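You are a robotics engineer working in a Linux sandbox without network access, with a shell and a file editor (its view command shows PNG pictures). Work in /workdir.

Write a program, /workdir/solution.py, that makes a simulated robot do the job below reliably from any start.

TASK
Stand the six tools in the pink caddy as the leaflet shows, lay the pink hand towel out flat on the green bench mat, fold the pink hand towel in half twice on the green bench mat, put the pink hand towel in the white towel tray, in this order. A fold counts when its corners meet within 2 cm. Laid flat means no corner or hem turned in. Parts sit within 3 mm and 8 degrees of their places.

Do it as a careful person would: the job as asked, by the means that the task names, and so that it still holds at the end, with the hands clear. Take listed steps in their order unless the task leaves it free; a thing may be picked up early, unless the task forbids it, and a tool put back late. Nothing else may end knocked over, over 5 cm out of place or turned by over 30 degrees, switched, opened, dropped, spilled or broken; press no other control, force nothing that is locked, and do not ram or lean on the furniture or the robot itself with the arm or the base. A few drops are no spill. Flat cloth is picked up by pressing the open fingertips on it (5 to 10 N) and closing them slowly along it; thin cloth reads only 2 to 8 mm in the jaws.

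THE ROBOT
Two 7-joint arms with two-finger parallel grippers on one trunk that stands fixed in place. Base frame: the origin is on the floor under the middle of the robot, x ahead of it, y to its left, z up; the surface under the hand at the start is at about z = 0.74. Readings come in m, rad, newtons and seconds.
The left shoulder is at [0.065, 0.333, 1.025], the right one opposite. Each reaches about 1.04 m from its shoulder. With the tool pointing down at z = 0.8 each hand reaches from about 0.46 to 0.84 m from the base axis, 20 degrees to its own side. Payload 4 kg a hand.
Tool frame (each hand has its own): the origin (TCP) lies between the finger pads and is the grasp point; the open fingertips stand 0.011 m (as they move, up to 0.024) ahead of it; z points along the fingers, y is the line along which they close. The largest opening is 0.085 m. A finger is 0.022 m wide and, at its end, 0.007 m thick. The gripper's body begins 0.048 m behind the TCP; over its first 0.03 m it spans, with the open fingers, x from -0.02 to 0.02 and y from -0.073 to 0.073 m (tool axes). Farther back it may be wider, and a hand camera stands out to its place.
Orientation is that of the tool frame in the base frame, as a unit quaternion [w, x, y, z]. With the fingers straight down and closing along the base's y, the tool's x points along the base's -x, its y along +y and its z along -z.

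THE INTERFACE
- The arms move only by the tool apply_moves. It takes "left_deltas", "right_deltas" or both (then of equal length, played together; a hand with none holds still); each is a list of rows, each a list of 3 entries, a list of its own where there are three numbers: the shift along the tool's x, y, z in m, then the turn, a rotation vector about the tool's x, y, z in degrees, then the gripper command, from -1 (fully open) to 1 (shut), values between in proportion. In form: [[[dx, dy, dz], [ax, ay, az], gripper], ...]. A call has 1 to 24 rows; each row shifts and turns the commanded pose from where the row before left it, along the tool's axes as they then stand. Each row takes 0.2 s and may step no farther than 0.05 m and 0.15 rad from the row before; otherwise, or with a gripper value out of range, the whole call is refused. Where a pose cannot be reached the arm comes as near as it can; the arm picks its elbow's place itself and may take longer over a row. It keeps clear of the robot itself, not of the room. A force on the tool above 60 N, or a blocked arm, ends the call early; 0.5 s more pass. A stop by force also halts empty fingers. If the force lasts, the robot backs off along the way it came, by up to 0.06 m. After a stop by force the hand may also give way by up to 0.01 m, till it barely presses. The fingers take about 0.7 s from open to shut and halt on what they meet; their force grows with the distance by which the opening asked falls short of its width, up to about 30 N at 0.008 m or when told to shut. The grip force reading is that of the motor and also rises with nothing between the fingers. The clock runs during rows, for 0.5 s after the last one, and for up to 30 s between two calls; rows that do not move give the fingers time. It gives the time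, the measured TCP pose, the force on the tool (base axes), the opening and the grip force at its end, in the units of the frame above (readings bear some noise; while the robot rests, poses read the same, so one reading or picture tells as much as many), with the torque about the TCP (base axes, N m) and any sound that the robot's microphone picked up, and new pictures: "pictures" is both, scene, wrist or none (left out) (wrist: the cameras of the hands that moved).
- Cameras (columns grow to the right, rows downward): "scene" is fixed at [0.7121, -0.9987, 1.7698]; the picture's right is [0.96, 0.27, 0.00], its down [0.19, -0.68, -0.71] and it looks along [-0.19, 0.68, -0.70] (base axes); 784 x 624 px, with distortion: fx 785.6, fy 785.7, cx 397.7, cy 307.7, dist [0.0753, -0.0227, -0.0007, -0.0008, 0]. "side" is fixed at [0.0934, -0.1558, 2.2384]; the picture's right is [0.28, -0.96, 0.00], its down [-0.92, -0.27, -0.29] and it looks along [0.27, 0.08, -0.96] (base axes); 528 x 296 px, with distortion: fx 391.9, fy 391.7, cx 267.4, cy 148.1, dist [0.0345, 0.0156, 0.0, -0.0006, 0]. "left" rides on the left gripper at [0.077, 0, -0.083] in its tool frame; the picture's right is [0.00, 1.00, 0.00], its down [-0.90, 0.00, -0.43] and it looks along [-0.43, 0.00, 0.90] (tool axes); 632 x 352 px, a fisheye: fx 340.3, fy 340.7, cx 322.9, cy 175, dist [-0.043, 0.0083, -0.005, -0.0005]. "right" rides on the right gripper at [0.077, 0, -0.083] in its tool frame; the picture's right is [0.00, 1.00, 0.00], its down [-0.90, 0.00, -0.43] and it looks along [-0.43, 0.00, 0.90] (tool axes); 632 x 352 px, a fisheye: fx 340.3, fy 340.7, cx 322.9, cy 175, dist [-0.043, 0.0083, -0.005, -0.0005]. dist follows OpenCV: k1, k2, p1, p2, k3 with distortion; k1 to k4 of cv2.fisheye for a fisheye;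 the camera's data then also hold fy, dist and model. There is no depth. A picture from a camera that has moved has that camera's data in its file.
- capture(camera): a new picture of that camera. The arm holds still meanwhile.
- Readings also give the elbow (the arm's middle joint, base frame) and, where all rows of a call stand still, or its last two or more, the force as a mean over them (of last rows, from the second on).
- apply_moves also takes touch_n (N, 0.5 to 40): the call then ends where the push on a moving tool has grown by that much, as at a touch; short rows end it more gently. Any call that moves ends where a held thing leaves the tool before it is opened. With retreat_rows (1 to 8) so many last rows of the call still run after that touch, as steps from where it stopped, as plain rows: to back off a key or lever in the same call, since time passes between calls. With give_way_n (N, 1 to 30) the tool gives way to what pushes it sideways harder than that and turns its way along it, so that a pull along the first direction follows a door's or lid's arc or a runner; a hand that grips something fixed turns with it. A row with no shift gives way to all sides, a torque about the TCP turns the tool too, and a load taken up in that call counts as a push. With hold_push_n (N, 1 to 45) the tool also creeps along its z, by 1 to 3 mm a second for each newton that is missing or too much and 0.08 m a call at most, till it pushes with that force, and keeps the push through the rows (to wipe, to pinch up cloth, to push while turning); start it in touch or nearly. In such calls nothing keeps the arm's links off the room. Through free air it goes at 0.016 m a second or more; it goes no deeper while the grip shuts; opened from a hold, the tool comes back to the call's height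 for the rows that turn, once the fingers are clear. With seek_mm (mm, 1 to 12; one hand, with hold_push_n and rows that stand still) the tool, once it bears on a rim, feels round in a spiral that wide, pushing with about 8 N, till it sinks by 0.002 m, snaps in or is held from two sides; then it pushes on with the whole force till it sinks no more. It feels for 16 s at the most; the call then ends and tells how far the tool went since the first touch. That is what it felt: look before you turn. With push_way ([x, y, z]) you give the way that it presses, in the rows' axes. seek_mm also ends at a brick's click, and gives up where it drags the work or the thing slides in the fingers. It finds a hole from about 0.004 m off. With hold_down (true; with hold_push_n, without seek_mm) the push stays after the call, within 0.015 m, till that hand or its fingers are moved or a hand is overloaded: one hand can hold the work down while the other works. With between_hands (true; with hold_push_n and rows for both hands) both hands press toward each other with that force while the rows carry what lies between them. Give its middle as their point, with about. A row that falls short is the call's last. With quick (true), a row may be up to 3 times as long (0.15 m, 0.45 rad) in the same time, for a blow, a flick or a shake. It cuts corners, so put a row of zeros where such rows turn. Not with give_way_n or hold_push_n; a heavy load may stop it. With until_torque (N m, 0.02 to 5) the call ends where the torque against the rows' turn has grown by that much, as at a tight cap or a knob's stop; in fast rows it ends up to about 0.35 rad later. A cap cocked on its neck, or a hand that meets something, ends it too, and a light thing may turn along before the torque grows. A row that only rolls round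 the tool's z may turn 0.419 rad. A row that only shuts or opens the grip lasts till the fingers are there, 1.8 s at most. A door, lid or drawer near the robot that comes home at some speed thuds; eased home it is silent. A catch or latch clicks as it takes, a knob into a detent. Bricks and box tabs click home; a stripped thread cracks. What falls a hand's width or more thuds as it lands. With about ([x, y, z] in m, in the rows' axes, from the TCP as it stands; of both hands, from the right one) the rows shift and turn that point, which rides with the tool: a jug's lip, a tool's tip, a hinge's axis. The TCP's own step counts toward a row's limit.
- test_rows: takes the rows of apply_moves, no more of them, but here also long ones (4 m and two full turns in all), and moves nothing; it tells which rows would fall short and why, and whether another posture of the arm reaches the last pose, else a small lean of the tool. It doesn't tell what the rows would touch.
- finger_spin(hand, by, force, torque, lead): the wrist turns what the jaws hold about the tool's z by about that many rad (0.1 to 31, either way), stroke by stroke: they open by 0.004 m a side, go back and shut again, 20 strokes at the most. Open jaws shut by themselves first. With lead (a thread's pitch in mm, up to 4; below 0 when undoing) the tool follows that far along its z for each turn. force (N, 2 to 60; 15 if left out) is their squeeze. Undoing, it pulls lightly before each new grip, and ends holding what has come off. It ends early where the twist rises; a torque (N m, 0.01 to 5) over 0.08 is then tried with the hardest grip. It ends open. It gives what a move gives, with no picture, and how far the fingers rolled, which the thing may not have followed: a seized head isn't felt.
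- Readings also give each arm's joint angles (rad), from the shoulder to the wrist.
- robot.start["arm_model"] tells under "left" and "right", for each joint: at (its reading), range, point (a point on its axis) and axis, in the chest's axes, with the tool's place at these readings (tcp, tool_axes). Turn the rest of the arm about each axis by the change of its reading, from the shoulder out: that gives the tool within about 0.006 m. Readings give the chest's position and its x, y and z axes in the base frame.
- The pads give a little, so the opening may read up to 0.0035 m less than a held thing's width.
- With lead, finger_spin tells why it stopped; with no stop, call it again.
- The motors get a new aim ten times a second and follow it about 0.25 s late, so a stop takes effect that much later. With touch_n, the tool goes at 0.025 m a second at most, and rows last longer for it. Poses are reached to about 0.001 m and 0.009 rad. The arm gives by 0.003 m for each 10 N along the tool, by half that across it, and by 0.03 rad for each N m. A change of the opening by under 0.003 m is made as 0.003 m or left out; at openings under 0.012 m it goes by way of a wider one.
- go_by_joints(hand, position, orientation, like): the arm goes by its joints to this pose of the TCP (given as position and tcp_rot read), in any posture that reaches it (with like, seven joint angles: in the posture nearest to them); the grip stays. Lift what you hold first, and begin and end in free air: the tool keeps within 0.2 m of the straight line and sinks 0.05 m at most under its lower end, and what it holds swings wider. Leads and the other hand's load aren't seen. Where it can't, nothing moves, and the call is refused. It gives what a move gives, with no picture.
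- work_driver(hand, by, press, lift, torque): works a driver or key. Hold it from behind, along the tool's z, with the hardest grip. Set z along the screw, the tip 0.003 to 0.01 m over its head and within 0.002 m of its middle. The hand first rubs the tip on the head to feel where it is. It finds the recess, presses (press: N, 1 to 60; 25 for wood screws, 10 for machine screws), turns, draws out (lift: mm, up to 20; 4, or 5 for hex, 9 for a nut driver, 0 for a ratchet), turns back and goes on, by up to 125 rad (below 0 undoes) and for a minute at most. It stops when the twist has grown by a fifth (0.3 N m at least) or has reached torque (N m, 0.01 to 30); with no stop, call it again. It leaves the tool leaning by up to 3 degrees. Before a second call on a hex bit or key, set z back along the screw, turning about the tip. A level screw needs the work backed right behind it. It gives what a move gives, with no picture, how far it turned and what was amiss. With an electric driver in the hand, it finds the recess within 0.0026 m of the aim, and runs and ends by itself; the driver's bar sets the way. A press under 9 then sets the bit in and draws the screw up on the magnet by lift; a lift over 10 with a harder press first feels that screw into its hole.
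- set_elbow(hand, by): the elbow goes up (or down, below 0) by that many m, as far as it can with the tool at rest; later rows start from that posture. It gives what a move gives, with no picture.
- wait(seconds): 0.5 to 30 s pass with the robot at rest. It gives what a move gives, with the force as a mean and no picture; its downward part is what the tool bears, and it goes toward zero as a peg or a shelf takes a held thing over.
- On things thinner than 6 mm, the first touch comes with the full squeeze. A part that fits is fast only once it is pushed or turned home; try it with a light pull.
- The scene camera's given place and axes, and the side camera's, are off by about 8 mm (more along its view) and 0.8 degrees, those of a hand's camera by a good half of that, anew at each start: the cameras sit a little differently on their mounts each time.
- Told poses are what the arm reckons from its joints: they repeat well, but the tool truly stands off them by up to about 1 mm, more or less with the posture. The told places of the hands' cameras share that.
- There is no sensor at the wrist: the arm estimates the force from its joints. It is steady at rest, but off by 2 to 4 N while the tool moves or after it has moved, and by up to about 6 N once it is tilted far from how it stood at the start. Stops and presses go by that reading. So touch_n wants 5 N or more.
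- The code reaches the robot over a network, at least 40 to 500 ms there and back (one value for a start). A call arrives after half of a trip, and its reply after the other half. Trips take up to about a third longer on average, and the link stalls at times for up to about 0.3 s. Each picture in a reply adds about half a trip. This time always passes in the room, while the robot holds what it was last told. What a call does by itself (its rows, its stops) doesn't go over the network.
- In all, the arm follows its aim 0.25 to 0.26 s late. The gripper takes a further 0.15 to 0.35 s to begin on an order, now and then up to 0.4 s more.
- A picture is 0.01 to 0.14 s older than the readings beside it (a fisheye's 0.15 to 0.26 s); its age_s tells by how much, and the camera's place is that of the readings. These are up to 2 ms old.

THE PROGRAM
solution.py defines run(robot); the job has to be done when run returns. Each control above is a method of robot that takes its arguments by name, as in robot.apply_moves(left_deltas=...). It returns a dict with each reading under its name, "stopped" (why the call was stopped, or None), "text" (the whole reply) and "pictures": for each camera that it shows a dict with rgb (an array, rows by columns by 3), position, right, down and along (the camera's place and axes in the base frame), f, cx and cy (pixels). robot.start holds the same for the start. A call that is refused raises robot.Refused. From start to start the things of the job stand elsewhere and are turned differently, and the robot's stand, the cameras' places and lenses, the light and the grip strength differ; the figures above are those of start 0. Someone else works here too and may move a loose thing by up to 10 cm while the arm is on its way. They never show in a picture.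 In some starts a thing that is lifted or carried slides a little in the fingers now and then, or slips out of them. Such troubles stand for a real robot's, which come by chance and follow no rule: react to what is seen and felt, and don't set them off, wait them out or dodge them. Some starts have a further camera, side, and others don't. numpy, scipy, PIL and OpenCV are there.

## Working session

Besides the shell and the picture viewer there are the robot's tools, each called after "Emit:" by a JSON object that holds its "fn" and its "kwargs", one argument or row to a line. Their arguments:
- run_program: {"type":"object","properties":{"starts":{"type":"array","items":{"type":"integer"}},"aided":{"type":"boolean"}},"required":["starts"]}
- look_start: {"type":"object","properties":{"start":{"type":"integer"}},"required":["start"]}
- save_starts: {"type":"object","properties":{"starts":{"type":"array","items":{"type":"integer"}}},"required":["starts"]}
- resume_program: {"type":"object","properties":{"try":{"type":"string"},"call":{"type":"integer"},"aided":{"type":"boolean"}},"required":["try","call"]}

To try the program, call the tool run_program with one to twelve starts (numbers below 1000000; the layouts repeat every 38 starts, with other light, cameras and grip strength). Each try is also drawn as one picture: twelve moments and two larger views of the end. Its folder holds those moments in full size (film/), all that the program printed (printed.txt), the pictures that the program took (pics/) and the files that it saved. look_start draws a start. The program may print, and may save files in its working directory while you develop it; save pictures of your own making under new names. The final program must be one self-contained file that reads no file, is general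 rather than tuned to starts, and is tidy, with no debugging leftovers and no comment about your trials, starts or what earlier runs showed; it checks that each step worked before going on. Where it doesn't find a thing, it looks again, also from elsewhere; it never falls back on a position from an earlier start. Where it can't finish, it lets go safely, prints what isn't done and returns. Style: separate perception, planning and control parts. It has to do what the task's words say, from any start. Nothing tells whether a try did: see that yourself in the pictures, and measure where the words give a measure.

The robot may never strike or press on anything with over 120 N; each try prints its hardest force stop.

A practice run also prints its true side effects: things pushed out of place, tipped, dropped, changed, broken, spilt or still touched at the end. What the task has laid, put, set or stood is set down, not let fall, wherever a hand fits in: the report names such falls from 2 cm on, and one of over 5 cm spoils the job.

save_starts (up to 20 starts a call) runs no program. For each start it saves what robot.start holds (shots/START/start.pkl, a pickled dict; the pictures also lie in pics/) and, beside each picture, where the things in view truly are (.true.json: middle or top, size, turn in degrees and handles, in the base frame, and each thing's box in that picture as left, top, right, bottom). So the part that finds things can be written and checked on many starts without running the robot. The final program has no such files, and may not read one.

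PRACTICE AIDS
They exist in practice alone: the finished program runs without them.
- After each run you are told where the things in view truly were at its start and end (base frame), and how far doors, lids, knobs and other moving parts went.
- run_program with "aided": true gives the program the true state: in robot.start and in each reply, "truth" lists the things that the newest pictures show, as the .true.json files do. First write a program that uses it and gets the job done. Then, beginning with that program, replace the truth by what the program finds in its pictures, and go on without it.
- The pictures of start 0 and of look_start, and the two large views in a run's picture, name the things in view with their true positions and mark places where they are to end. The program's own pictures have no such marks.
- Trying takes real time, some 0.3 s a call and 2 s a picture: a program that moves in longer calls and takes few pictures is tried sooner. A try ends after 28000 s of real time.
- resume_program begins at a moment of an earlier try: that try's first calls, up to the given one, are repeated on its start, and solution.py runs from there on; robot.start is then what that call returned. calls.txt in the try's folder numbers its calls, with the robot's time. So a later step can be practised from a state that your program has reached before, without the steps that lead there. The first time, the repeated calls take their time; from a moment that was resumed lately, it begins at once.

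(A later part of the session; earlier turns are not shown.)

```bash
cd /workdir; python3 dev/st.py '067_*' | sed 's/|S4.*//' ; for d in $(ls -d runs/067_* | sort -t t -k3 -n); do echo "${d##*start} $(grep OFFS $d/log.txt | grep -vE 'lifted|half|down|folded' | sed 's/.*OFFS //; s/----//; s/lean /L/' | tr '\n' '|')"; done
```

```text
76 0.44 |w0 FORCE g4/4 1.0 |F1 w0 g7/7 g3/3 0.52 L-7,+11 R+5,+13 |F2 w90 g7 0.28 +11,+7 -1,-9 -4,-6 =20 ^35 <est7> 
77 0.47 |w3 g4/6 0.92 |w183 g4/4 1.0 |F1 w3 g6/4 g3/3 0.53 L-9,+9 R+3,+11 |F2 w94 g7 0.28 +10,+9 +10,-9 +4,-8 =19 ^36 <notfolded 2>
79 0.49 |w0 g4/4 1.0 |F1 w0 g8/7 g3/3 0.52 L-9,+10 R+4,+11 |F2 w90 g14 0.27 +10,+9 +4,-5 -2,-3 =17 ^36 <est7> 
81 0.38 |w0 g6/4 1.0 |w180 g4/4 1.0 |F1 w-1 g5/12 SLIP g4/2 0.56 L+36,-10 R+35,-6 <notfolded 1>
83 0.36 |w0 g10/4 0.97 |w180 FORCE g4/4 1.0 |F1 w0 g3/6 g3/4 0.53 L-4,+7 R+5,+9 |F2 w92 g7 0.27 +7,+4 +11,-7 -1,-6 =13 ^35 <est11> 
84 0.38 |w0 g7/5 0.89 |w180 g4/5 1.0 |F1 w-180 g8/8 g4/4 0.52 L+1,-12 R-7,-9 |F2 w89 g8 0.26 +9,-6 +4,+3 +4,+2 =11 ^36 <est0> 
89 0.4 |w177 g4/13 0.57 |w177 g4/14 0.62 |w177 g4/12 0.7 |w177 g4/10 0.67 |w-3 g6 0.71 |w-3 g5 0.65 [time]
90 0.44 |w0 g4/7 1.0 |w180 g4/4 1.0 |F1 w180 g8/8 g6/3 0.53 L-3,-11 R-8,-9 |F2 w89 g7 0.27 +9,-9 +3,+3 -2,+6 =19 ^33 <est6> 
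95 0.47 |w0 g4/4 1.0 |F1 w-179 g3/6 g3/3 0.52 L+4,-9 R-8,-5 |F2 w88 g7 0.27 +6,-6 +3,+5 +1,+0 =11 ^34 <est0> 
96 0.4 |w0 g4/8 0.97 |w180 g4/4 1.0 |w0 g4/4 1.0 |F1 w-179 g7/8 g6/5 0.53 L+1,-13 R-4,-7 |F2 w89 g7 0.27 +8,-3 +5,+7 +0,+4 =11 ^35 <est6> 
100 0.4 |w0 g4/7 0.68 |w180 g4/9 0.68 |w0 g4 0.51 |w0 g4/4 1.0 |F1 w1 g8/5 g6/3 0.5 L+9,-8 R-10,-6 |F2 w-90 g7 0.28 +9,-9 +9,+0 +2,-7 =13 ^36 <est10> 
103 0.42 |w0 g5/8 0.91 |w180 g4/4 1.0 |F1 w0 g4/4 g3/4 0.51 L-3,+6 R+16,+13 |F2 w91 g13 0.27 +6,+3 +10,-8 +0,+4 =16 ^37 <est14> 
76 slid +11,-7 -1,+10 -4,+7 =21 ^35| v 1 L38|pinched w10 +11,-6 -2,+10 -4,+7 =21 ^47|after +9,-6 +3,+12 -5,+9 =21 ^43| v 2 L38|pinched w15 +11,-5 +1,+11 -7,+7 =21 ^55|after +5,+1 -3,+16 -10,+14 =20 ^35|
77 
79 slid +10,-8 +3,+6 -3,+5 =19 ^35| v 1 L38|pinched w17 +11,-9 +3,+6 -5,+5 =21 ^43|after +0,-5 -7,+11 -18,+12 =25 ^41| v 2 L38|pinched w14 +2,-6 -6,+9 -19,+9 =26 ^55|after -9,-4 -16,+13 -26,+12 =28 ^35|
81 
83 slid +7,-3 +10,+7 -2,+7 =13 ^34| v 2 L38|pinched w11 +7,-3 +9,+8 -3,+7 =14 ^46|after -1,+1 -2,+15 -15,+13 =19 ^40| v 0 L38|pinched w13 +0,+1 -1,+16 -15,+13 =19 ^50|after +1,+0 -2,+15 -18,+14 =23 ^32|
84 slid +10,-6 +4,+4 +4,+2 =11 ^36| v 0 L38|pinched w13 +10,-6 +4,+3 +3,-4 =11 ^46|after +12,-5 +10,+4 +3,+1 =13 ^43| v 1 L38|pinched w12 +12,-6 +10,+3 +6,-8 =13 ^53|after +10,-4 +10,+5 +2,+0 =11 ^38|
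89 
90 slid +8,-9 +2,+4 -3,+7 =19 ^33| v 0 L38|pinched w10 +9,-9 +2,+3 -3,+2 =16 ^45|after +13,-9 +8,+3 -1,+2 =17 ^41| v 1 L38|pinched w12 +12,-10 +8,+3 +0,-2 =16 ^55|after +3,-13 -1,+1 -7,-2 =15 ^38|
95 slid +6,-7 +3,+4 +1,-2 =11 ^32| v 2 L38|pinched w10 +7,-5 +3,+5 +4,-3 =11 ^50|after +7,-5 -1,+8 +4,+0 =15 ^43| v 0 L38|pinched w12 +8,-6 -1,+8 +4,-4 =16 ^53|after +8,-5 +2,+9 +4,+0 =15 ^35|
96 slid +7,-3 +4,+7 +0,+5 =11 ^34| v 0 L38|pinched w10 +8,-4 +4,+7 -1,+4 =11 ^49|after +11,-4 +7,+9 +2,+7 =14 ^46| v 1 L38|pinched w12 +11,-3 +6,+9 +0,+2 =13 ^58|after +14,-5 +8,+11 +5,+3 =17 ^42|
100 slid +15,-10 +14,-2 +6,-8 =17 ^34| v 1 L38|pinched w11 +14,-10 +13,-2 +5,-11 =17 ^44|after +14,-10 +14,-1 +3,-7 =17 ^42| v 2 L38|pinched w10 +15,-9 +14,-1 +4,-12 =17 ^51|after +9,-4 +9,+4 +2,-5 =11 ^35|
103 slid +5,-3 +9,+8 -1,-3 =16 ^35| v 1 L38|pinched w12 +5,-3 +9,+10 -1,-3 =16 ^46|after +1,+2 +8,+13 -7,+9 =15 ^43| v 2 L38|pinched w14 +1,+2 +4,+12 -14,+9 =18 ^52|after -4,+7 -1,+16 -19,+14 =24 ^34|
```

```bash
cd /workdir && wc -l src/*.py dev/*.py && cat dev/build.sh && cat src/e_towel.py
```

```text
   111 src/a_core.py
   255 src/b_model.py
     1 src/b_model0.py
   103 src/c_cam.py
   173 src/c_find.py
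   151 src/c_fit.py
   189 src/c_towel.py
   487 src/d_cloth.py
    99 src/d_kin.py
   268 src/d_plan.py
   184 src/e_rig.py
   233 src/e_tools.py
   274 src/e_towel.py
    10 src/f_run.py
    40 dev/L.py
    10 dev/cheat.py
    28 dev/col.py
    20 dev/crop.py
     4 dev/ed.py
    22 dev/f1.py
    13 dev/fc.py
    12 dev/film.py
    34 dev/fitcad.py
    96 dev/hooks.py
     8 dev/hp.py
    17 dev/lib.py
    16 dev/mont.py
     6 dev/nofit.py
    44 dev/ovl.py
    15 dev/pk.py
    23 dev/prof.py
    46 dev/res.py
    13 dev/sc.py
    10 dev/show.py
     7 dev/skip.py
    12 dev/sq.py
    29 dev/st.py
    10 dev/t1.py
    13 dev/t10.py
    18 dev/t11.py
    23 dev/t12.py
    17 dev/t13.py
     5 dev/t14.py
    12 dev/t15.py
     8 dev/t16.py
    16 dev/t17.py
    12 dev/t2.py
    16 dev/t20.py
     8 dev/t21.py
     8 dev/t22.py
    20 dev/t3.py
    18 dev/t4.py
     8 dev/t5.py
    12 dev/t6.py
     9 dev/t7.py
     7 dev/t8.py
    15 dev/t9.py
    11 dev/t_kin.py
    18 dev/tab.py
     8 dev/tf.py
    18 dev/tw.py
     0 dev/var.py
    38 dev/x1.py
    26 dev/x10.py
    16 dev/x11.py
    56 dev/x12.py
    24 dev/x13.py
    41 dev/x14.py
     3 dev/x15.py
    22 dev/x16.py
    45 dev/x17.py
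    22 dev/x18.py
    58 dev/x19.py
    24 dev/x2.py
    12 dev/x3.py
    21 dev/x4.py
    27 dev/x5.py
    14 dev/x6.py
    20 dev/x7.py
    11 dev/x8.py
    21 dev/x9.py
    54 dev/x_base.py
    22 dev/x_cam.py
    75 dev/x_ctl.py
    29 dev/x_kin.py
  4054 total
#!/bin/bash
# build.sh [extra dev files...]
cd /workdir; for f in $(cat dev/parts.txt); do cat src/$f.py; done > solution.py
for f in "$@"; do cat dev/$f.py >> solution.py; done
python3 -m py_compile solution.py && wc -l solution.py


# ---------------------------------------------------------------- the towel


class TowelJob:
    """Spreads the towel, folds it twice and puts it in the tray."""

    def __init__(self, bench):
        self.bench, self.rig, self.things = bench, bench.rig, bench.things
        self.view, self.place, self.ways = None, None, []

    def arounds(self, *ignored):
        things = {shape: pose for shape, pose in self.things.items() if shape not in ignored}
        return {hand: Surroundings(self.rig.arms[hand], things) for hand in HANDS}

    @property
    def top(self):
        """The height at which the towel's outline lies."""
        return BENCH_Z + (1, 2, 4)[len(self.ways)] * CLOTH

    def look(self, target=None, eye="left"):
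        """The towel as it lies, seen from above."""
        if target is None:
            target = self.things[MAT].p[:2] if self.place is None else self.place[0]
        self.bench.park(other(eye))
        views = []
        for yaw, height in ((180, 0.5), (180, 0.55), (90, 0.5), (270, 0.5)):
            view = self.bench.look_at(eye, target, yaw, height, 8)
            if view is None:
                continue
            views.append(view)
            outline = towel_outline([view], self.things[MAT], self.top)
            if outline is not None:
                if seen_whole(outline, view):
                    self.view = view
                    return Sheet(outline)
                target = (outline.min(axis=0) + outline.max(axis=0)) / 2
        outline = towel_outline(views, self.things[MAT], self.top) if views else None
        if outline is None:
            raise Setback("the towel was not found")
        self.view = views[-1]
        return Sheet(outline)

    def find_tray(self):
        """Finds the tray in the last view, or else by further looks."""
        mat = self.things[MAT]
        targets = [(mat.p + [0, -0.25, 0], yaw) for yaw in (180, 90, 270)]
        self.things[TRAY] = find_tray(self.view, mat) or self.bench.search(
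            "left", lambda view: find_tray(view, mat), targets, "tray")

    def holding(self, hands):
        return [hand for hand in hands if self.rig.width(hand) > 0.0015]

    def pinch(self, poses):
        """Presses the open fingertips on the cloth and closes them along it."""
        rig = self.rig
        rig.glide({hand: [pose.raised(0.014)] for hand, pose in poses.items()}, step=0.02)
        rig.glide({hand: [pose.raised(-0.002)] for hand, pose in poses.items()}, step=0.004, touch_n=10)
        rig.set_fingers(poses, None, rows=5, rest=0, hold_push_n=8)
        rig.set_fingers(poses, 0.0, rows=5, rest=0, hold_push_n=8)
        for _ in range(2):
            if self.shift(dict.fromkeys(poses, 0.008 * UP), step=0.004, rest=2):
                break

    def approach(self, poses, opening, height=HOVER):
        """Brings the open hands over these poses; two of them come the last part together, each from its side."""
        bench, arms = self.bench, self.rig.arms
        self.rig.set_fingers(poses, opening, rest=0)
        bench.park(other(min(poses)))
        for hand in sorted(poses):
            bench.travel(hand, (aside if len(poses) == 2 else above)(arms[hand], poses[hand]))
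        self.rig.glide({hand: [above(arms[hand], pose), pose.raised(height)] for hand, pose in poses.items()})

    def take_hold(self, holds):
        """Pinches the towel with each of the hands; one that gets nothing tries again. True if all hold it."""
        rig, opening, empty = self.rig, opening_of(holds), list(holds)
        for attempt in range(2):
            if attempt:
                rig.set_fingers(empty, opening)
            self.pinch({hand: holds[hand].pose for hand in empty})
            empty = [hand for hand in holds if hand not in self.holding(holds)]
            if not empty:
                return True
        rig.glide({hand: [hold.pose.raised(0.008)] for hand, hold in holds.items()}, step=0.01)
        rig.set_fingers(holds, opening, rows=3)
        self.lift_off(holds)
        return False

    def shift(self, shifts, opening=None, **manner):
        return self.rig.glide({hand: [self.rig.aims[hand].shifted(by)] for hand, by in shifts.items()}, opening, **manner)

    def lift_off(self, hands):
        """Takes the hands up from the cloth; two of them then part."""
        rig = self.rig
        rig.glide({hand: [rig.arms[hand].within_reach(rig.aims[hand].raised(HOVER))] for hand in hands}, step=0.02)
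        if len(hands) == 2:
            rig.glide({hand: [place(rig.arms[hand], rig.aims[hand]) for place in (above, aside)] for hand in hands})

    def let_go(self, holds, lay):
        """Wipes the pinched pleat out as the fingers open, or else tips it forward."""
        moves = {hand: lay.leaving(hold.end, hold.pinch.opening) for hand, hold in holds.items()}
        first, second, openings = ({hand: move[k] for hand, move in moves.items()} for k in range(3))
        if lay.wipes:
            self.shift(dict.fromkeys(holds, -0.012 * UP), step=0.004, touch_n=7)
            self.shift(first, max(openings.values()), rows=8, rest=1, hold_push_n=6)
            self.shift(second, step=0.006, hold_push_n=6)
        else:
            self.rig.set_fingers(holds, max(openings.values()), rows=2, rest=2)
            self.shift(first, step=0.008)
            self.shift(second, step=0.008)
        self.lift_off(holds)

    def carry(self, holds, lay):
        """Pinches the towel, lifts it, draws it taut and lays it. Gives the thickness that each hand held."""
        rig = self.rig
        self.approach(poses_of(holds), opening_of(holds))
        if not self.take_hold(holds):
            return {}
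        widths = {hand: rig.width(hand) for hand in holds}
        points = [hold.pose.to_world(UP * fingertip_reach(0.0)) for hold in holds.values()]
        span = min(np.linalg.norm(points[0] - points[-1]), lay.span)
        rig.glide({hand: hold.lifting(lay, span) for hand, hold in holds.items()}, step=0.025, rest=1)
        if lay.span > span + 0.002 and len(self.holding(holds)) == 2:
            if rig.glide({hand: hold.laying(lay, lay.span)[:1] for hand, hold in holds.items()}, step=0.004, touch_n=5):
                span = lay.span
            else:
                tips = [rig.pose(hand).to_world(UP * fingertip_reach(0.0)) for hand in HANDS]
                span = np.linalg.norm(tips[0] - tips[1]) - 0.006
        rig.glide({hand: hold.laying(lay, span) for hand, hold in holds.items()}, step=0.025)
        self.let_go(holds, lay)
        return widths

    def corner_offset(self, hand, corner, way, lay, side):
        """How far from its expected place the hand's camera shows a corner at the end that faces the way."""
        return corner_offset(self.rig.look(hand), corner, direction(way), side * direction(lay.way + 90),
                             lay.fold.inset, BENCH_Z + lay.fold.layers * CLOTH)

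    def turn_over(self, holds, lay):
        """Pinches an edge, carries it over and brushes its hem open; each hand aims by its own camera.

        False if the edge was not where it had been, or could not be gripped.
        """
        rig = self.rig
        self.approach(poses_of(holds), opening_of(holds), 0.105)
        for hand, hold in holds.items():
            side = hold.pinch.side
            corner = hold.pinch.point - lay.fold.hem * direction(lay.way) + side * lay.fold.inset * direction(lay.way + 90)
            offset = self.corner_offset(hand, corner, lay.way + 180, lay, side)
            if offset is None:
                self.lift_off(holds)
                return False
            hold.pose, lay.starts[side] = hold.pose.shifted(at_height(offset, 0.0)), lay.starts[side] + offset
        if not self.take_hold(holds):
            return False
        rig.glide({hand: hold.laying(lay, lay.span)[:5] for hand, hold in holds.items()}, step=0.018, rest=1)
        for hand, hold in holds.items():
            side = hold.pinch.side
            offset = self.corner_offset(hand, lay.goals[side], lay.way, lay, side)
            if offset is not None:
                lay.goals[side] = lay.goals[side] + offset
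        rig.glide({hand: hold.laying(lay, lay.span)[5:] for hand, hold in holds.items()}, step=0.018)
        self.let_go(holds, lay)
        return True

    def calibrate(self):
        """Finds how the right hand's camera sits, from views of the mat from three sides."""
        self.bench.park("left")
        views = self.bench.look_round("right", self.things[MAT].p + [-0.07, -0.05, 0], (0, -90, 180), 0.3)
        if len(views) > 1:
            self.rig.mount_errors["right"] = calibrate(views, self.things, [MAT])[0]

    def lies_flat(self, sheet):
        return (sheet.is_flat() and off_footprint(MAT, self.things[MAT], sheet.outline).max() < 0.012
                and not has_flap(self.view, sheet, self.top))

    def spread(self, sheet):
        """Takes the towel by one edge after the other till it lies flat on the mat.

        Where it is folded, only its top layer is taken. Where a carry has changed nothing, one hand lifts
        the corner that was the thinner in the grip.
        """
        idle, facing = 0, heading(sum(map(direction, self.ways))) if self.ways else 0.0
        for _ in range(14):
            if self.lies_flat(sheet):
                return sheet
            wish = (self.arounds(), sheet.outline, self.place, facing, 2 ** len(self.ways))
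            plan = len(self.ways) < 2 and idle < 1 and plan_spreading(*wish) or plan_drawing_out(*wish)
            if plan is None:
                raise Setback("the towel cannot be gripped where it lies")
            (holds, lay), self.ways = plan, []
            widths = self.carry(holds, lay)
            before, sheet = sheet, self.look()
            unchanged = len(widths) == 2 and abs(sheet.share - before.share) < 0.04
            idle = idle + (0.4 if sheet.share > 0.95 else 1.0) if unchanged else 0
            facing = lay.way + (45 * holds[min(widths, key=widths.get)].pinch.side if idle >= 1 else 180)
        raise Setback("the towel does not lie flat")

    def fold_once(self, sheet):
        """Folds the flat towel. Gives it as it then lies, and the way for the second fold."""
        for fold in FIRST_FOLDS + FIRST_FOLDS[-1:]:
            plan = plan_folding(self.arounds(), sheet, fold)
            if plan is None:
                raise Setback("the towel cannot be folded where it lies")
            (holds, lay), second_way = plan
            if self.turn_over(holds, lay):
                self.ways = [lay.way]
                return self.look(), second_way
            sheet = self.spread(self.look())
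        raise Setback("the towel's hem could not be gripped")

    def fold_again(self, sheet, way):
        """Folds the once folded towel. Gives it as it then lies."""
        for _ in range(3):
            plans = (plan_second_fold(self.arounds(), sheet, self.ways[0], way + turn) for turn in (0, 180))
            plan = next(filter(None, plans), None)
            if plan is None:
                raise Setback("the towel cannot be folded a second time where it lies")
            if self.turn_over(*plan):
                self.ways.append(plan[1].way)
                return self.look()
            sheet = self.look()
            if not sheet.is_folded(1):
                break
        return sheet

    def is_neat(self, sheet):
        """Whether the towel lies folded twice with its corners together."""
        return (len(self.ways) == 2 and sheet.is_folded(2) and not has_flap(self.view, sheet, self.top)
                and corner_spread(self.view, sheet, self.ways[1], self.ways[0], self.top) < FOLD_TOLERANCE)

    def slide(self, hand, path):
        """Presses the open fingertips on the folded towel and moves it along the path."""
        rig = self.rig
        self.approach({hand: path[0]}, FULL_OPENING)
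        rig.glide({hand: [path[0].raised(0.022)]}, step=0.02)
        rig.glide({hand: [path[0].raised(-0.004)]}, step=0.004, touch_n=8)
        sunk = path[0].p[2] - rig.aims[hand].p[2]
        rig.glide({hand: [pose.raised(-sunk) for pose in path[1:]]}, step=0.012, hold_push_n=6)
        turn = rig.pose(hand).yaw - path[0].yaw
        self.ways = [way + turn for way in self.ways]
        self.lift_off([hand])

    def stow(self, sheet):
        """Slides the folded towel before the tray and draws it in. Gives it as it then lies."""
        for attempt in range(5):
            self.find_tray()
            tray = self.things[TRAY]
            plan = plan_stowing(self.arounds(), sheet, self.ways[1], tray) if attempt else None
            if plan:
                self.carry(*plan)
                sheet = self.look(tray.p[:2], "right" if tray.p[1] < -0.15 else "left")
                self.is_neat(sheet)
                return sheet
            slide = plan_lining_up(self.arounds(), sheet, *self.ways, tray, self.place[0])
            if slide is None:
                raise Setback("the folded towel cannot be brought to the tray")
            self.slide(*slide)
            sheet = self.look((slide[1][-1].p[:2] + tray.p[:2]) / 2)

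    def run(self):
        for shape in [shape for shape in self.things if shape.name == "towel"]:
            del self.things[shape]
        self.calibrate()
        sheet = self.look()
        self.things[MAT] = find_mat([self.view]) or self.things[MAT]
        self.find_tray()
        self.place = plan_spread_place(self.things)
        sheet, second_way = self.fold_once(self.spread(sheet))
        if not sheet.is_folded(1):
            raise Setback("bad first fold")
        sheet = self.fold_again(sheet, second_way)
        self.is_neat(sheet)
        self.stow(sheet)
```

```bash
cd /workdir && cat src/d_cloth.py
```

```text
# ---------------------------------------------------------------- pinching and laying cloth

PINCH_OPENING, PEEL_OPENING, PACKET_OPENING, HOVER, WIPE = 0.05, 0.03, 0.06, 0.06, 0.025
HEM_INSET, SIDE_INSET = PINCH_OPENING / 2 + 0.01, 0.014
PITCHES = (0, 12, -12, 24, -24)
FARTHEST_HANG, HANDY_REACH, FIRST_SKEW, SECOND_SKEW = 0.21, 0.5, 2.2, 3.0


@dataclass
class Pinch:
    """Where on the towel a hand takes hold: for each turn off the best closing line, the place.

    The best closing line has the heading outward, toward the edge that will lead. With a lean
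    the rear finger stands lower than the front one.
    """
    outward: float
    places: dict
    side: int = 0
    layers: int = 1
    opening: float = PINCH_OPENING
    lean: float = 0.0

    @property
    def point(self):
        return next(iter(self.places.values()))


@dataclass
class Lay:
    """How hanging cloth of some length is laid: the hands go the way and end about a point, at most span apart.

    They start so far back that the lower hem is dragged a little, which keeps it from turning under.
    At the end the pinched pleat is wiped out, and the cloth so much farther ahead.
    """
    end: np.ndarray
    way: float
    length: float
    span: float
    drag: float
    wipes, tilts, leans = True, (0, 15, 30, 45, -15), (0,) * 9

    def curve(self, side, span):
        """The fingertips' way on one side (1 is left, going forward)."""
        share = np.linspace(1, 0, 8)
        back = np.r_[(self.length + self.drag) * share * (0.55 + 0.45 * share), 0.0]
        xy = self.end + side * span / 2 * direction(self.way + 90) - np.outer(back, direction(self.way))
        return np.c_[xy, BENCH_Z + np.r_[0.025 + self.length * share, 0.006 + CLOTH]]

    def lifting(self, pose, top):
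        halfway = pose.toward(top, 0.5)
        return [pose.raised(0.05), halfway.raised(min(0.05, 0.5 * (top.p[2] - pose.p[2]))), top]

    def leaving(self, R, opening):
        """How a hand with these axes lets go: its two shifts, and the opening."""
        ahead = at_height(direction(self.way), 0.0)
        return opening / 2 * R[:, 1] * np.sign(R[:, 1] @ ahead), WIPE * ahead, opening + 0.005


@dataclass
class Stowing:
    """How the folded towel is drawn by its crease over the tray's rim, to lie about a middle.

    The hand leans back meanwhile. This keeps the bend that the layers have at the pinch, so they do not shear.
    """
    middle: np.ndarray
    way: float
    lean: float
    span, wipes, tilts = 0.0, False, (0,)
    ahead, heights = (-0.112, -0.062, -0.032, -0.007, 0.018, 0.04), (0.07, 0.07, 0.065, 0.052, 0.038, 0.028)

    @property
    def leans(self):
        return self.lean * np.array([1, 1, 1, 1, 0.7, 0.3])

    def curve(self, side, span):
        return np.c_[self.middle + np.outer(self.ahead, direction(self.way)), BENCH_Z + np.array(self.heights)]

    def lifting(self, pose, top):
        R = leaning(pose.R, heading(pose.R[:2, 1] * np.sign(pose.R[:2, 1] @ direction(self.way))), 0.8 * self.lean)
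        return [by_fingertips(pose.to_world(UP * fingertip_reach(0.0)) + 0.055 * UP, R), top]

    def leaving(self, R, opening):
        ahead = at_height(direction(self.way), 0.0)
        return 0.015 * ahead + 0.004 * UP, 0.012 * ahead + 0.02 * UP, 0.035


@dataclass
class Fold:
    """The measures of a fold.

    The layers are pinched at an inset from the side, by leaning hands. These come down to a height
    over the bench, short of the mirror image of their pinches by what the crease takes up.
    """
    layers: int
    opening: float
    hem: float
    inset: float
    lean: float
    height: float
    short: float
    release: float
    brush: tuple

    @property
    def slide(self):
        return self.opening / 2 - 0.004


FIRST_FOLDS = (Fold(1, 0.026, 0.008, 0.022, 4, 0.021, 0.009, 0.021, ((0.015, 0.004), (0.015, 0.015))),
               Fold(1, 0.04, 0.014, 0.024, 4, 0.024, 0.013, 0.026, ((0.026, 0.005), (0.015, 0.015))))
SECOND_FOLD = Fold(2, 0.05, 0.017, 0.086, 8, 0.035, 0.0165, 0.03, ((0.045, -0.005), (0.015, 0.015)))


@dataclass
class Turnover:
    """How an edge is laid on the opposite one: on each side the fingertips go in an arc from their start.

    The goals are the corners that stay down, and the skew (degrees) turns the upper half against them.
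    At the end the fingers open a little and brush the hem forward, so that it falls flat.
    """
    fold: Fold
    way: float
    length: float
    skew: float
    starts: dict
    goals: dict
    wipes, tilts, leans = False, Lay.tilts, Lay.leans

    @property
    def span(self):
        return np.linalg.norm(self.starts[max(self.starts)] - self.starts[min(self.starts)])

    def end(self, side):
        start, across = self.starts[side], direction(self.way + 90)
        reach = self.goals[side] - side * self.fold.inset * across - start
        end = start + 2 * reach - (self.length + self.fold.short) * unit(reach)
        pivot = np.mean(list(self.goals.values()), axis=0) - 0.75 * self.length * direction(self.way)
        return pivot + rot("z", self.skew)[:2, :2] @ (end - pivot)

    def curve(self, side, span):
        angle, travel = np.radians(np.linspace(0, 180, 9)), self.end(side) - self.starts[side]
        free = self.length - 2 * (self.fold.hem + self.fold.slide) - 0.01
        height = np.linspace(0.012, self.fold.height, 9) + 0.36 * free * np.sin(angle)
        return np.c_[self.starts[side] + np.outer((1 - np.cos(angle)) / 2, travel), BENCH_Z + height]

    def lifting(self, pose, top):
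        return [top]

    def leaving(self, R, opening):
        ahead = at_height(direction(self.way), 0.0)
        return *(along * ahead + up * UP for along, up in self.fold.brush), self.fold.release


def leaning(R, way, lean):
    """These axes of a hand, with its fingers turned toward the way by so many degrees."""
    return rot(at_height(direction(way - 90), 0.0), lean) @ R


def by_fingertips(point, R, opening=0.0):
    """The hand's pose with the middle of its fingertips at the point."""
    return Pose(point - R[:, 2] * fingertip_reach(opening), R)


@dataclass
class Hold:
    """One hand's part in a carry: its pinch and pose there, its side, and its axes at the top and end of the lay."""
    pinch: Pinch
    pose: Pose
    top: np.ndarray
    end: np.ndarray
    cost: float

    def lifting(self, lay, span):
        return lay.lifting(self.pose, self.laying(lay, span)[0])

    def laying(self, lay, span):
        points = lay.curve(self.pinch.side, span)
        shares = np.clip(np.linspace(0, 1.2, len(points)), 0, 1)
        axes = (Pose(np.zeros(3), self.top).toward(Pose(np.zeros(3), self.end), share).R for share in shares)
        return [by_fingertips(point, leaning(R, lay.way, lean)) for point, R, lean in zip(points, axes, lay.leans)]


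def poses_of(holds):
    return {hand: hold.pose for hand, hold in holds.items()}


def opening_of(holds):
    return max(hold.pinch.opening for hold in holds.values())


def above(arm, pose):
    """The pose raised over all things."""
    return arm.within_reach(pose.raised(CEILING + 0.03 - pose.p[2]))


def aside(arm, pose):
    """The pose raised over all things, and toward the arm's own side."""
    return arm.within_reach(above(arm, pose).shifted([0, 0.08 * np.sign(arm.shoulder[1]), 0]))


def at_ease(arm, pose):
    q = arm.posture(pose)
    return q is not None and arm.joint_margin(q) > 0.1 and q[3] > 0.25


def ways_to_hold(around, pinch, lay, span):
    """The holds that one hand can take at a pinch and keep through the lay, with their postures; the best first."""
    arm, curve = around.arm, lay.curve(pinch.side, lay.span)

    def suits(R, k, shift=0.0):
        return at_ease(arm, by_fingertips(curve[k] + shift, leaning(R, lay.way, lay.leans[k])))

    choices = itertools.product(pinch.places, (90, -90), PITCHES)
    for turn, flip, pitch in sorted(choices, key=lambda choice: 1.5 * abs(choice[0]) + abs(choice[2])):
        R = leaning(hand_axes(pinch.outward + turn + flip, pitch), pinch.outward, pinch.lean)
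        height = BENCH_Z + pinch.layers * CLOTH * (0.5 if pinch.lean else 1.0) + 0.011 * abs(R[2, 0])
        pose = by_fingertips(at_height(pinch.places[turn], height), R, pinch.opening)
        if not (at_ease(arm, pose) and at_ease(arm, pose.raised(HOVER))):
            continue
        yaw = lay.way + turn + flip
        beyond = sum(lay.leaving(hand_axes(yaw), pinch.opening)[:2])
        tops = (rot("y", -tilt) @ hand_axes(yaw, pitch) for tilt in lay.tilts)
        top = next((R for R in tops if suits(R, 0)), None)
        ends = (hand_axes(yaw, end_pitch) for end_pitch in (pitch,) + PITCHES)
        end = next((R for R in ends if suits(R, -2) and suits(R, -1, beyond)), None)
        if top is not None and end is not None:
            hold = Hold(pinch, pose, top, end, (1.5 * abs(turn) + abs(pitch)) / 20)
            postures = postures_along(around, hold, lay, span)
            if postures is not None:
                yield hold, postures


def postures_along(around, hold, lay, span):
    """The arm's postures at the poses of a carry, or None."""
    arm, opening, laying = around.arm, hold.pinch.opening, hold.laying(lay, lay.span)
    *shifts, last_opening = lay.leaving(hold.end, opening)
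    stages = [(pose, opening) for pose in (above(arm, hold.pose), hold.pose.raised(HOVER), hold.pose)]
    stages += [(pose, 0.01) for pose in hold.lifting(lay, span) + laying[2::2]]
    stages += [(laying[-1].shifted(sum(shifts) - 0.006 * UP), last_opening)]
    return postures_through(around, stages)


def postures_through(around, stages):
    """The arm's postures at these poses and openings, where it can follow them and keeps clear; else None."""
    arm = around.arm
    q, postures = arm.posture(stages[0][0]), []
    for pose, _ in stages:
        steps = None if q is None else arm.follow(q, [pose])
        if steps is None or arm.joint_margin(steps[-1]) < 0.08 or steps[-1][3] < 0.2:
            return None
        q = steps[-1]
        postures.append((pose, q))
    for (pose, q), (_, width) in zip(postures, stages):
        hand = {gripper(width): ORIGIN}
        if min(around.gap(pose, hand, q), around.leaflet_gap(pose, hand) + 0.03) < 0.002:
            return None
    for (start, _), (goal, width) in zip(stages, stages[1:]):
        shares = np.linspace(0, 1, steps_between(start, goal, 0.02, 0.2) + 1)[1:-1]
        if any(around.gap(start.toward(goal, share), {gripper(width): ORIGIN}) < 0.002 for share in shares):
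            return None
    return postures


def hands_apart(arms, first, second):
    hand = gripper(PINCH_OPENING)
    return all(gap_of_balls(arms[0].balls(qa), arms[1].balls(qb)) > 0.01 and gap_between(hand, a, hand, b) > 0.012
               for (a, qa), (b, qb) in zip(first, second))


def plan_carry(arounds, pinches, lay):
    """How the hands take hold at one or two pinches, so that they can lift the towel and lay it; or None."""
    if not all(pinch.places for pinch in pinches):
        return None
    span = np.linalg.norm(pinches[0].point - pinches[-1].point)
    leftward = math.cos(math.radians(lay.way)) * (pinches[0].side - pinches[-1].side) / 2
    orders = [HANDS, HANDS[::-1]][::1 if leftward > 0 else -1][:1 if abs(leftward) > 0.7 else 2]
    for hands in orders:
        options = [list(itertools.islice(ways_to_hold(arounds[hand], pinch, lay, span), 8 if span else 1))
                   for hand, pinch in zip(hands, pinches)]
        for choice in sorted(itertools.product(*options), key=lambda choice: sum(hold.cost for hold, _ in choice)):
            if not span or hands_apart([arounds[hand].arm for hand in hands], choice[0][1], choice[1][1]):
                return {hand: hold for hand, (hold, _) in zip(hands, choice)}, lay
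    return None


def first_carry(arounds, wishes):
    """The plan for the first of these pinches and lays that the arms can do, or None."""
    return next(filter(None, (plan_carry(arounds, pinches, lay) for pinches, lay in wishes)), None)


# ---------------------------------------------------------------- spreading, folding and stowing


def plan_spread_place(things):
    """Where the open towel is clear of all things and lies best on the mat: its middle and its turn."""
    rim = at_height(box(TOWEL_LENGTH, TOWEL_WIDTH), 0.0)
    rim = np.r_[rim, points_along(rim, np.roll(rim, -1, axis=0), 0.01)[0]]
    shifts = Chart((-0.035, -0.08), (-0.01, 0.1), 0.005).xy.reshape(-1, 2)
    best, most = None, -np.inf
    for turn in range(-30, 31, 3):
        points = things[MAT].p[:2] + shifts[:, None] + (rim @ rot("z", turn).T)[:, :2]
        room = np.min([off_footprint(*thing, points).min(axis=1) for thing in without(things).items()], axis=0)
        overhang = off_footprint(MAT, things[MAT], points).max(axis=1)
        merit = (2 * np.minimum(room, 0.012) + 0.5 * np.minimum(room, 0.035) - np.maximum(overhang, -0.01)
                 - 0.1 * np.linalg.norm(shifts - [-0.02, 0], axis=1) - 1e-4 * abs(turn))
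        if merit.max() > most:
            best, most = (things[MAT].p[:2] + shifts[merit.argmax()], turn), merit.max()
    return best


def place_for_fingers(outline, tip, outward, side_inset):
    """The place nearest to the tip at which both open fingertips stand on the cloth, or None."""
    chart = Chart(tip.point - 0.11, tip.point + 0.11, 0.001)
    mask = cv2.fillPoly(np.zeros(chart.xy.shape[:2], np.float32), [np.round(chart.index(outline)).astype(np.int32)], 1)
    places = chart.xy[40:-40, 40:-40].reshape(-1, 2)
    soles = [along * direction(outward) + across * direction(outward + 90)
             for along in (-HEM_INSET, 0, HEM_INSET) for across in (-side_inset, side_inset)]
    places = places[np.all([sample(mask, chart.index(places + sole)) > 0.5 for sole in soles], axis=0)]
    return places[np.linalg.norm(places - tip.point, axis=1).argmin()] if len(places) else None


def pinch_at_tip(outline, tip, outward, side, layers):
    """A pinch near a tip. Where several layers are expected it is a narrow one, which takes only the top one."""
    opening, inset = (PINCH_OPENING, SIDE_INSET) if layers == 1 else (PEEL_OPENING, SIDE_INSET + 0.01)
    places = {turn: place_for_fingers(outline, tip, outward + turn, inset) for turn in (0, 20, -20, 40, -40, 65, -65)}
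    return Pinch(outward, {turn: place for turn, place in places.items() if place is not None}, side, layers, opening)


def edges_to_take(outline, tips):
    """Pairs of tips that may be the ends of a short edge, each with a merit and the edge's outward heading."""
    found = []
    for first, second in itertools.permutations(tips, 2):
        edge = second.point - first.point
        length, outward = np.linalg.norm(edge), heading(edge) - 90
        beyond = ((outline - first.point) @ direction(outward)).max()
        if 0.11 < length < TOWEL_WIDTH + 0.015 and beyond < 0.06:
            unlike = sum(abs(tip.angle - 90) for tip in (first, second))
            found.append((0.5 * length - 0.001 * unlike - 1.5 * beyond, first, second, wrap(outward)))
    return found


def lays_of_spreading(mat, place, away):
    """Ways to lay the hanging towel at the place, going away from the robot or toward it; the best first."""
    middle, turn = place
    way, length = turn + (0 if away else 180), TOWEL_LENGTH - HEM_INSET - PINCH_OPENING / 2
    end = middle + (length - TOWEL_LENGTH / 2 - WIPE) * direction(way)
    if away:
        options = [(end - short * direction(way), drag) for short in (0, 0.015, 0.03) for drag in (0.08, 0.05)]
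    else:
        end = end + (end[0] + length - mat.p[0] - FARTHEST_HANG) * direction(way)
        options = [(end + drag * direction(way), drag) for drag in (0.03, 0.015, 0.0)]
    return [Lay(end, way, length, TOWEL_WIDTH - 2 * SIDE_INSET, drag) for end, drag in options]


def plan_spreading(arounds, outline, place, facing, layers):
    """The carry that takes the towel by the ends of a short edge and lays it out at the place; or None.

    An edge that faces the given way is preferred.
    """
    edges = edges_to_take(outline, tips_of(outline))
    edges.sort(key=lambda edge: -edge[0] - 0.06 * math.cos(math.radians(edge[3] - facing)))

    def wishes():
        for _, first, second, outward in edges[:4]:
            pinches = [pinch_at_tip(outline, tip, outward + np.clip(wrap(along - 90 - outward), -40, 40), side, layers)
                       for tip, along, side in ((first, first.going, -1), (second, second.coming, 1))]
            for lay in lays_of_spreading(arounds["left"].mat, place, abs(outward) < 120):
                yield pinches, lay

    return first_carry(arounds, wishes())


def plan_drawing_out(arounds, outline, place, facing, layers):
    """The carry by which one hand lifts the towel by a tip, so that it falls open, and draws it out; or None."""
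    middle, way = place

    def oddness(tip):
        return abs(tip.angle - 90) - 40 * math.cos(math.radians(tip.outward - facing))

    pinches = (pinch_at_tip(outline, tip, tip.outward, 0, layers) for tip in sorted(tips_of(outline), key=oddness))
    lays = [Lay(middle + ahead * direction(way), way, length, 0.0, 0.03)
            for length, ahead in ((0.38, 0.15), (0.34, 0.13), (0.3, 0.11), (0.24, 0.09))]
    return first_carry(arounds, (([pinch], lay) for pinch in pinches for lay in lays))


def plan_turnover(arounds, sheet, fold, way, sides, draw, skew=0.0):
    """The carry that draws the towel back and turns its rear edge over on the one that faces the way; or None.

    The edge is taken at its left (side 1), its right (-1) or both. The rear fingers stand just off the hem,
    so that it rides up between the jaws, while the front ones slide the towel back.
    """
    right_front, left_front, left_back, right_back = np.roll(sheet.corners, -sheet.toward(way), axis=0)
    ahead, left = unit(right_front + left_front - left_back - right_back), unit(left_back - right_back)
    corners = {1: (left_back, left_front), -1: (right_back, right_front)}
    points = {side: corners[side][0] - side * fold.inset * left + fold.hem * ahead for side in sides}
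    length = TOWEL_LENGTH if fold.layers == 1 else np.linalg.norm(np.subtract(*corners[sides[0]]))
    lay = Turnover(fold, heading(ahead), length, skew, {side: points[side] - draw * ahead for side in sides},
                   {side: corners[side][1] - (fold.slide + draw) * ahead for side in sides})
    pinches = [Pinch(lay.way, {0: points[side]}, side, fold.layers, fold.opening, fold.lean) for side in sides]
    return plan_carry(arounds, pinches, lay)


def plan_second_fold(arounds, sheet, first_way, way):
    """One hand takes both layers, on the side of the hems, and aims them a little toward that side."""
    side = int(np.sign(wrap(first_way - way)))
    plans = (plan_turnover(arounds, sheet, SECOND_FOLD, way, [side], draw, side * SECOND_SKEW) for draw in (0.0, 0.04))
    return next(filter(None, plans), None)


def sheet_at(middle, turn, length, width):
    corners = at_height(box(length, width), 0.0) @ rot("z", turn).T
    return Sheet(middle + points_along(corners, np.roll(corners, -1, axis=0), OUTLINE_STEP)[0][:, :2])


def plan_folding(arounds, sheet, fold):
    """The carry of the first fold and the way of the second, such that the arms can do both; or None.

    The second fold pushes the inner layers out, so the first lays its half a little toward the second's way.
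    """
    k = int((sheet.sides[:2] + sheet.sides[2:]).argmax())
    away = wrap(heading(sheet.edges[k] - sheet.edges[k + 2]), 180)
    options = [(way, draw, sheet.middle + (TOWEL_LENGTH / 4 - fold.slide - draw) * direction(way))
               for way in (away, away + 180) for draw in np.arange(0, 0.13, 0.03)]
    options.sort(key=lambda option: abs(option[2][0] - HANDY_REACH) + 1.2 * option[1])
    for leeway, second, (way, draw, place) in itertools.product((1, 0), (away + 90, away - 90), options):
        strips = (sheet_at(place + leeway * shift, away, TOWEL_LENGTH / 2, TOWEL_WIDTH) for shift in box(0.03, 0.016))
        if all(plan_second_fold(arounds, strip, way, second) for strip in strips):
            plan = plan_turnover(arounds, sheet, fold, way, [1, -1], draw, FIRST_SKEW * np.sign(wrap(second - way)))
            if plan:
                return plan, second
    return None


def way_into(tray, start):
    """The heading across the tray's long side that leads into it from a place."""
    return wrap(tray.yaw + 180 * ((tray.p[:2] - start) @ direction(tray.yaw) < 0))


def plan_stowing(arounds, sheet, open_way, tray):
    """The carry that takes the folded towel into the tray, if it lies before it with its last crease ahead; or None.

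    All layers are pinched, with one finger just off the crease.
    """
    k, way = sheet.toward(open_way + 180), way_into(tray, sheet.middle)
    outward, off = heading(sheet.edges[k]) - 90, np.abs(tray.to_local(at_height(sheet.middle, 0.0)))
    if abs(wrap(way - outward)) > 16 or off[0] > 0.28 or off[1] > 0.055:
        return None
    point = sheet.corners[k] + sheet.edges[k] / 2 - 0.022 * direction(outward)
    pinch = Pinch(outward, {0: point}, 0, 4, PACKET_OPENING, -11)
    way += np.clip(wrap(outward - way), -6, 6)
    return first_carry(arounds, (([pinch], Stowing(tray.p[:2], way, lean)) for lean in (38, 30, 20, 10)))


def plan_sliding(arounds, sheet, hem_way, stops):
    """The hand and its poses that, pressing on the folded towel, slide it by stops (middle and turn); or None."""
    things, mat = arounds["left"].things, arounds["left"].mat
    for middle, turn in stops[1:]:
        outline = sheet.moved(middle, turn).outline
        if (min(off_footprint(*thing, outline).min() for thing in things.items()) < 0.008
                or outline[:, 0].min() < mat.p[0] + BENCH_FRONT - 0.02):
            return None
    for pitch, hand, flip in itertools.product(PITCHES[:3], HANDS[::-1], (90, -90)):
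        around, height = arounds[hand], BENCH_Z + 4 * CLOTH + 0.011 * abs(math.sin(math.radians(pitch)))
        path = [by_fingertips(at_height(middle, height), hand_axes(hem_way + flip + turn, pitch), FULL_OPENING)
                for middle, turn in stops]
        if postures_through(around, [(pose, FULL_OPENING) for pose in [above(around.arm, path[0])] + path]):
            return hand, path
    return None


def plan_lining_up(arounds, sheet, hem_way, open_way, tray, free_place):
    """The slide that brings the folded towel before the tray, with its last crease ahead; or None."""
    outward = heading(sheet.edges[sheet.toward(open_way + 180)]) - 90
    for slant, distance in itertools.product((0, 10, -10), (0.215, 0.25)):
        way = way_into(tray, free_place) + slant
        goal, turn = tray.p[:2] - distance * direction(way), wrap(way - outward)
        if plan_stowing(arounds, sheet.moved(goal, turn), open_way + turn, tray) is None:
            continue
        turns = [turn] if abs(turn) < 120 else [turn, turn - 360 * np.sign(turn)]
        for pivot, turn in itertools.product(((sheet.middle + goal) / 2, free_place), turns):
            stops = [(sheet.middle, 0.0)] + [(pivot, share * turn) for share in np.linspace(0, 1, 7)] + [(goal, turn)]
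            plan = plan_sliding(arounds, sheet, hem_way, stops)
            if plan:
                return plan
    return None
```

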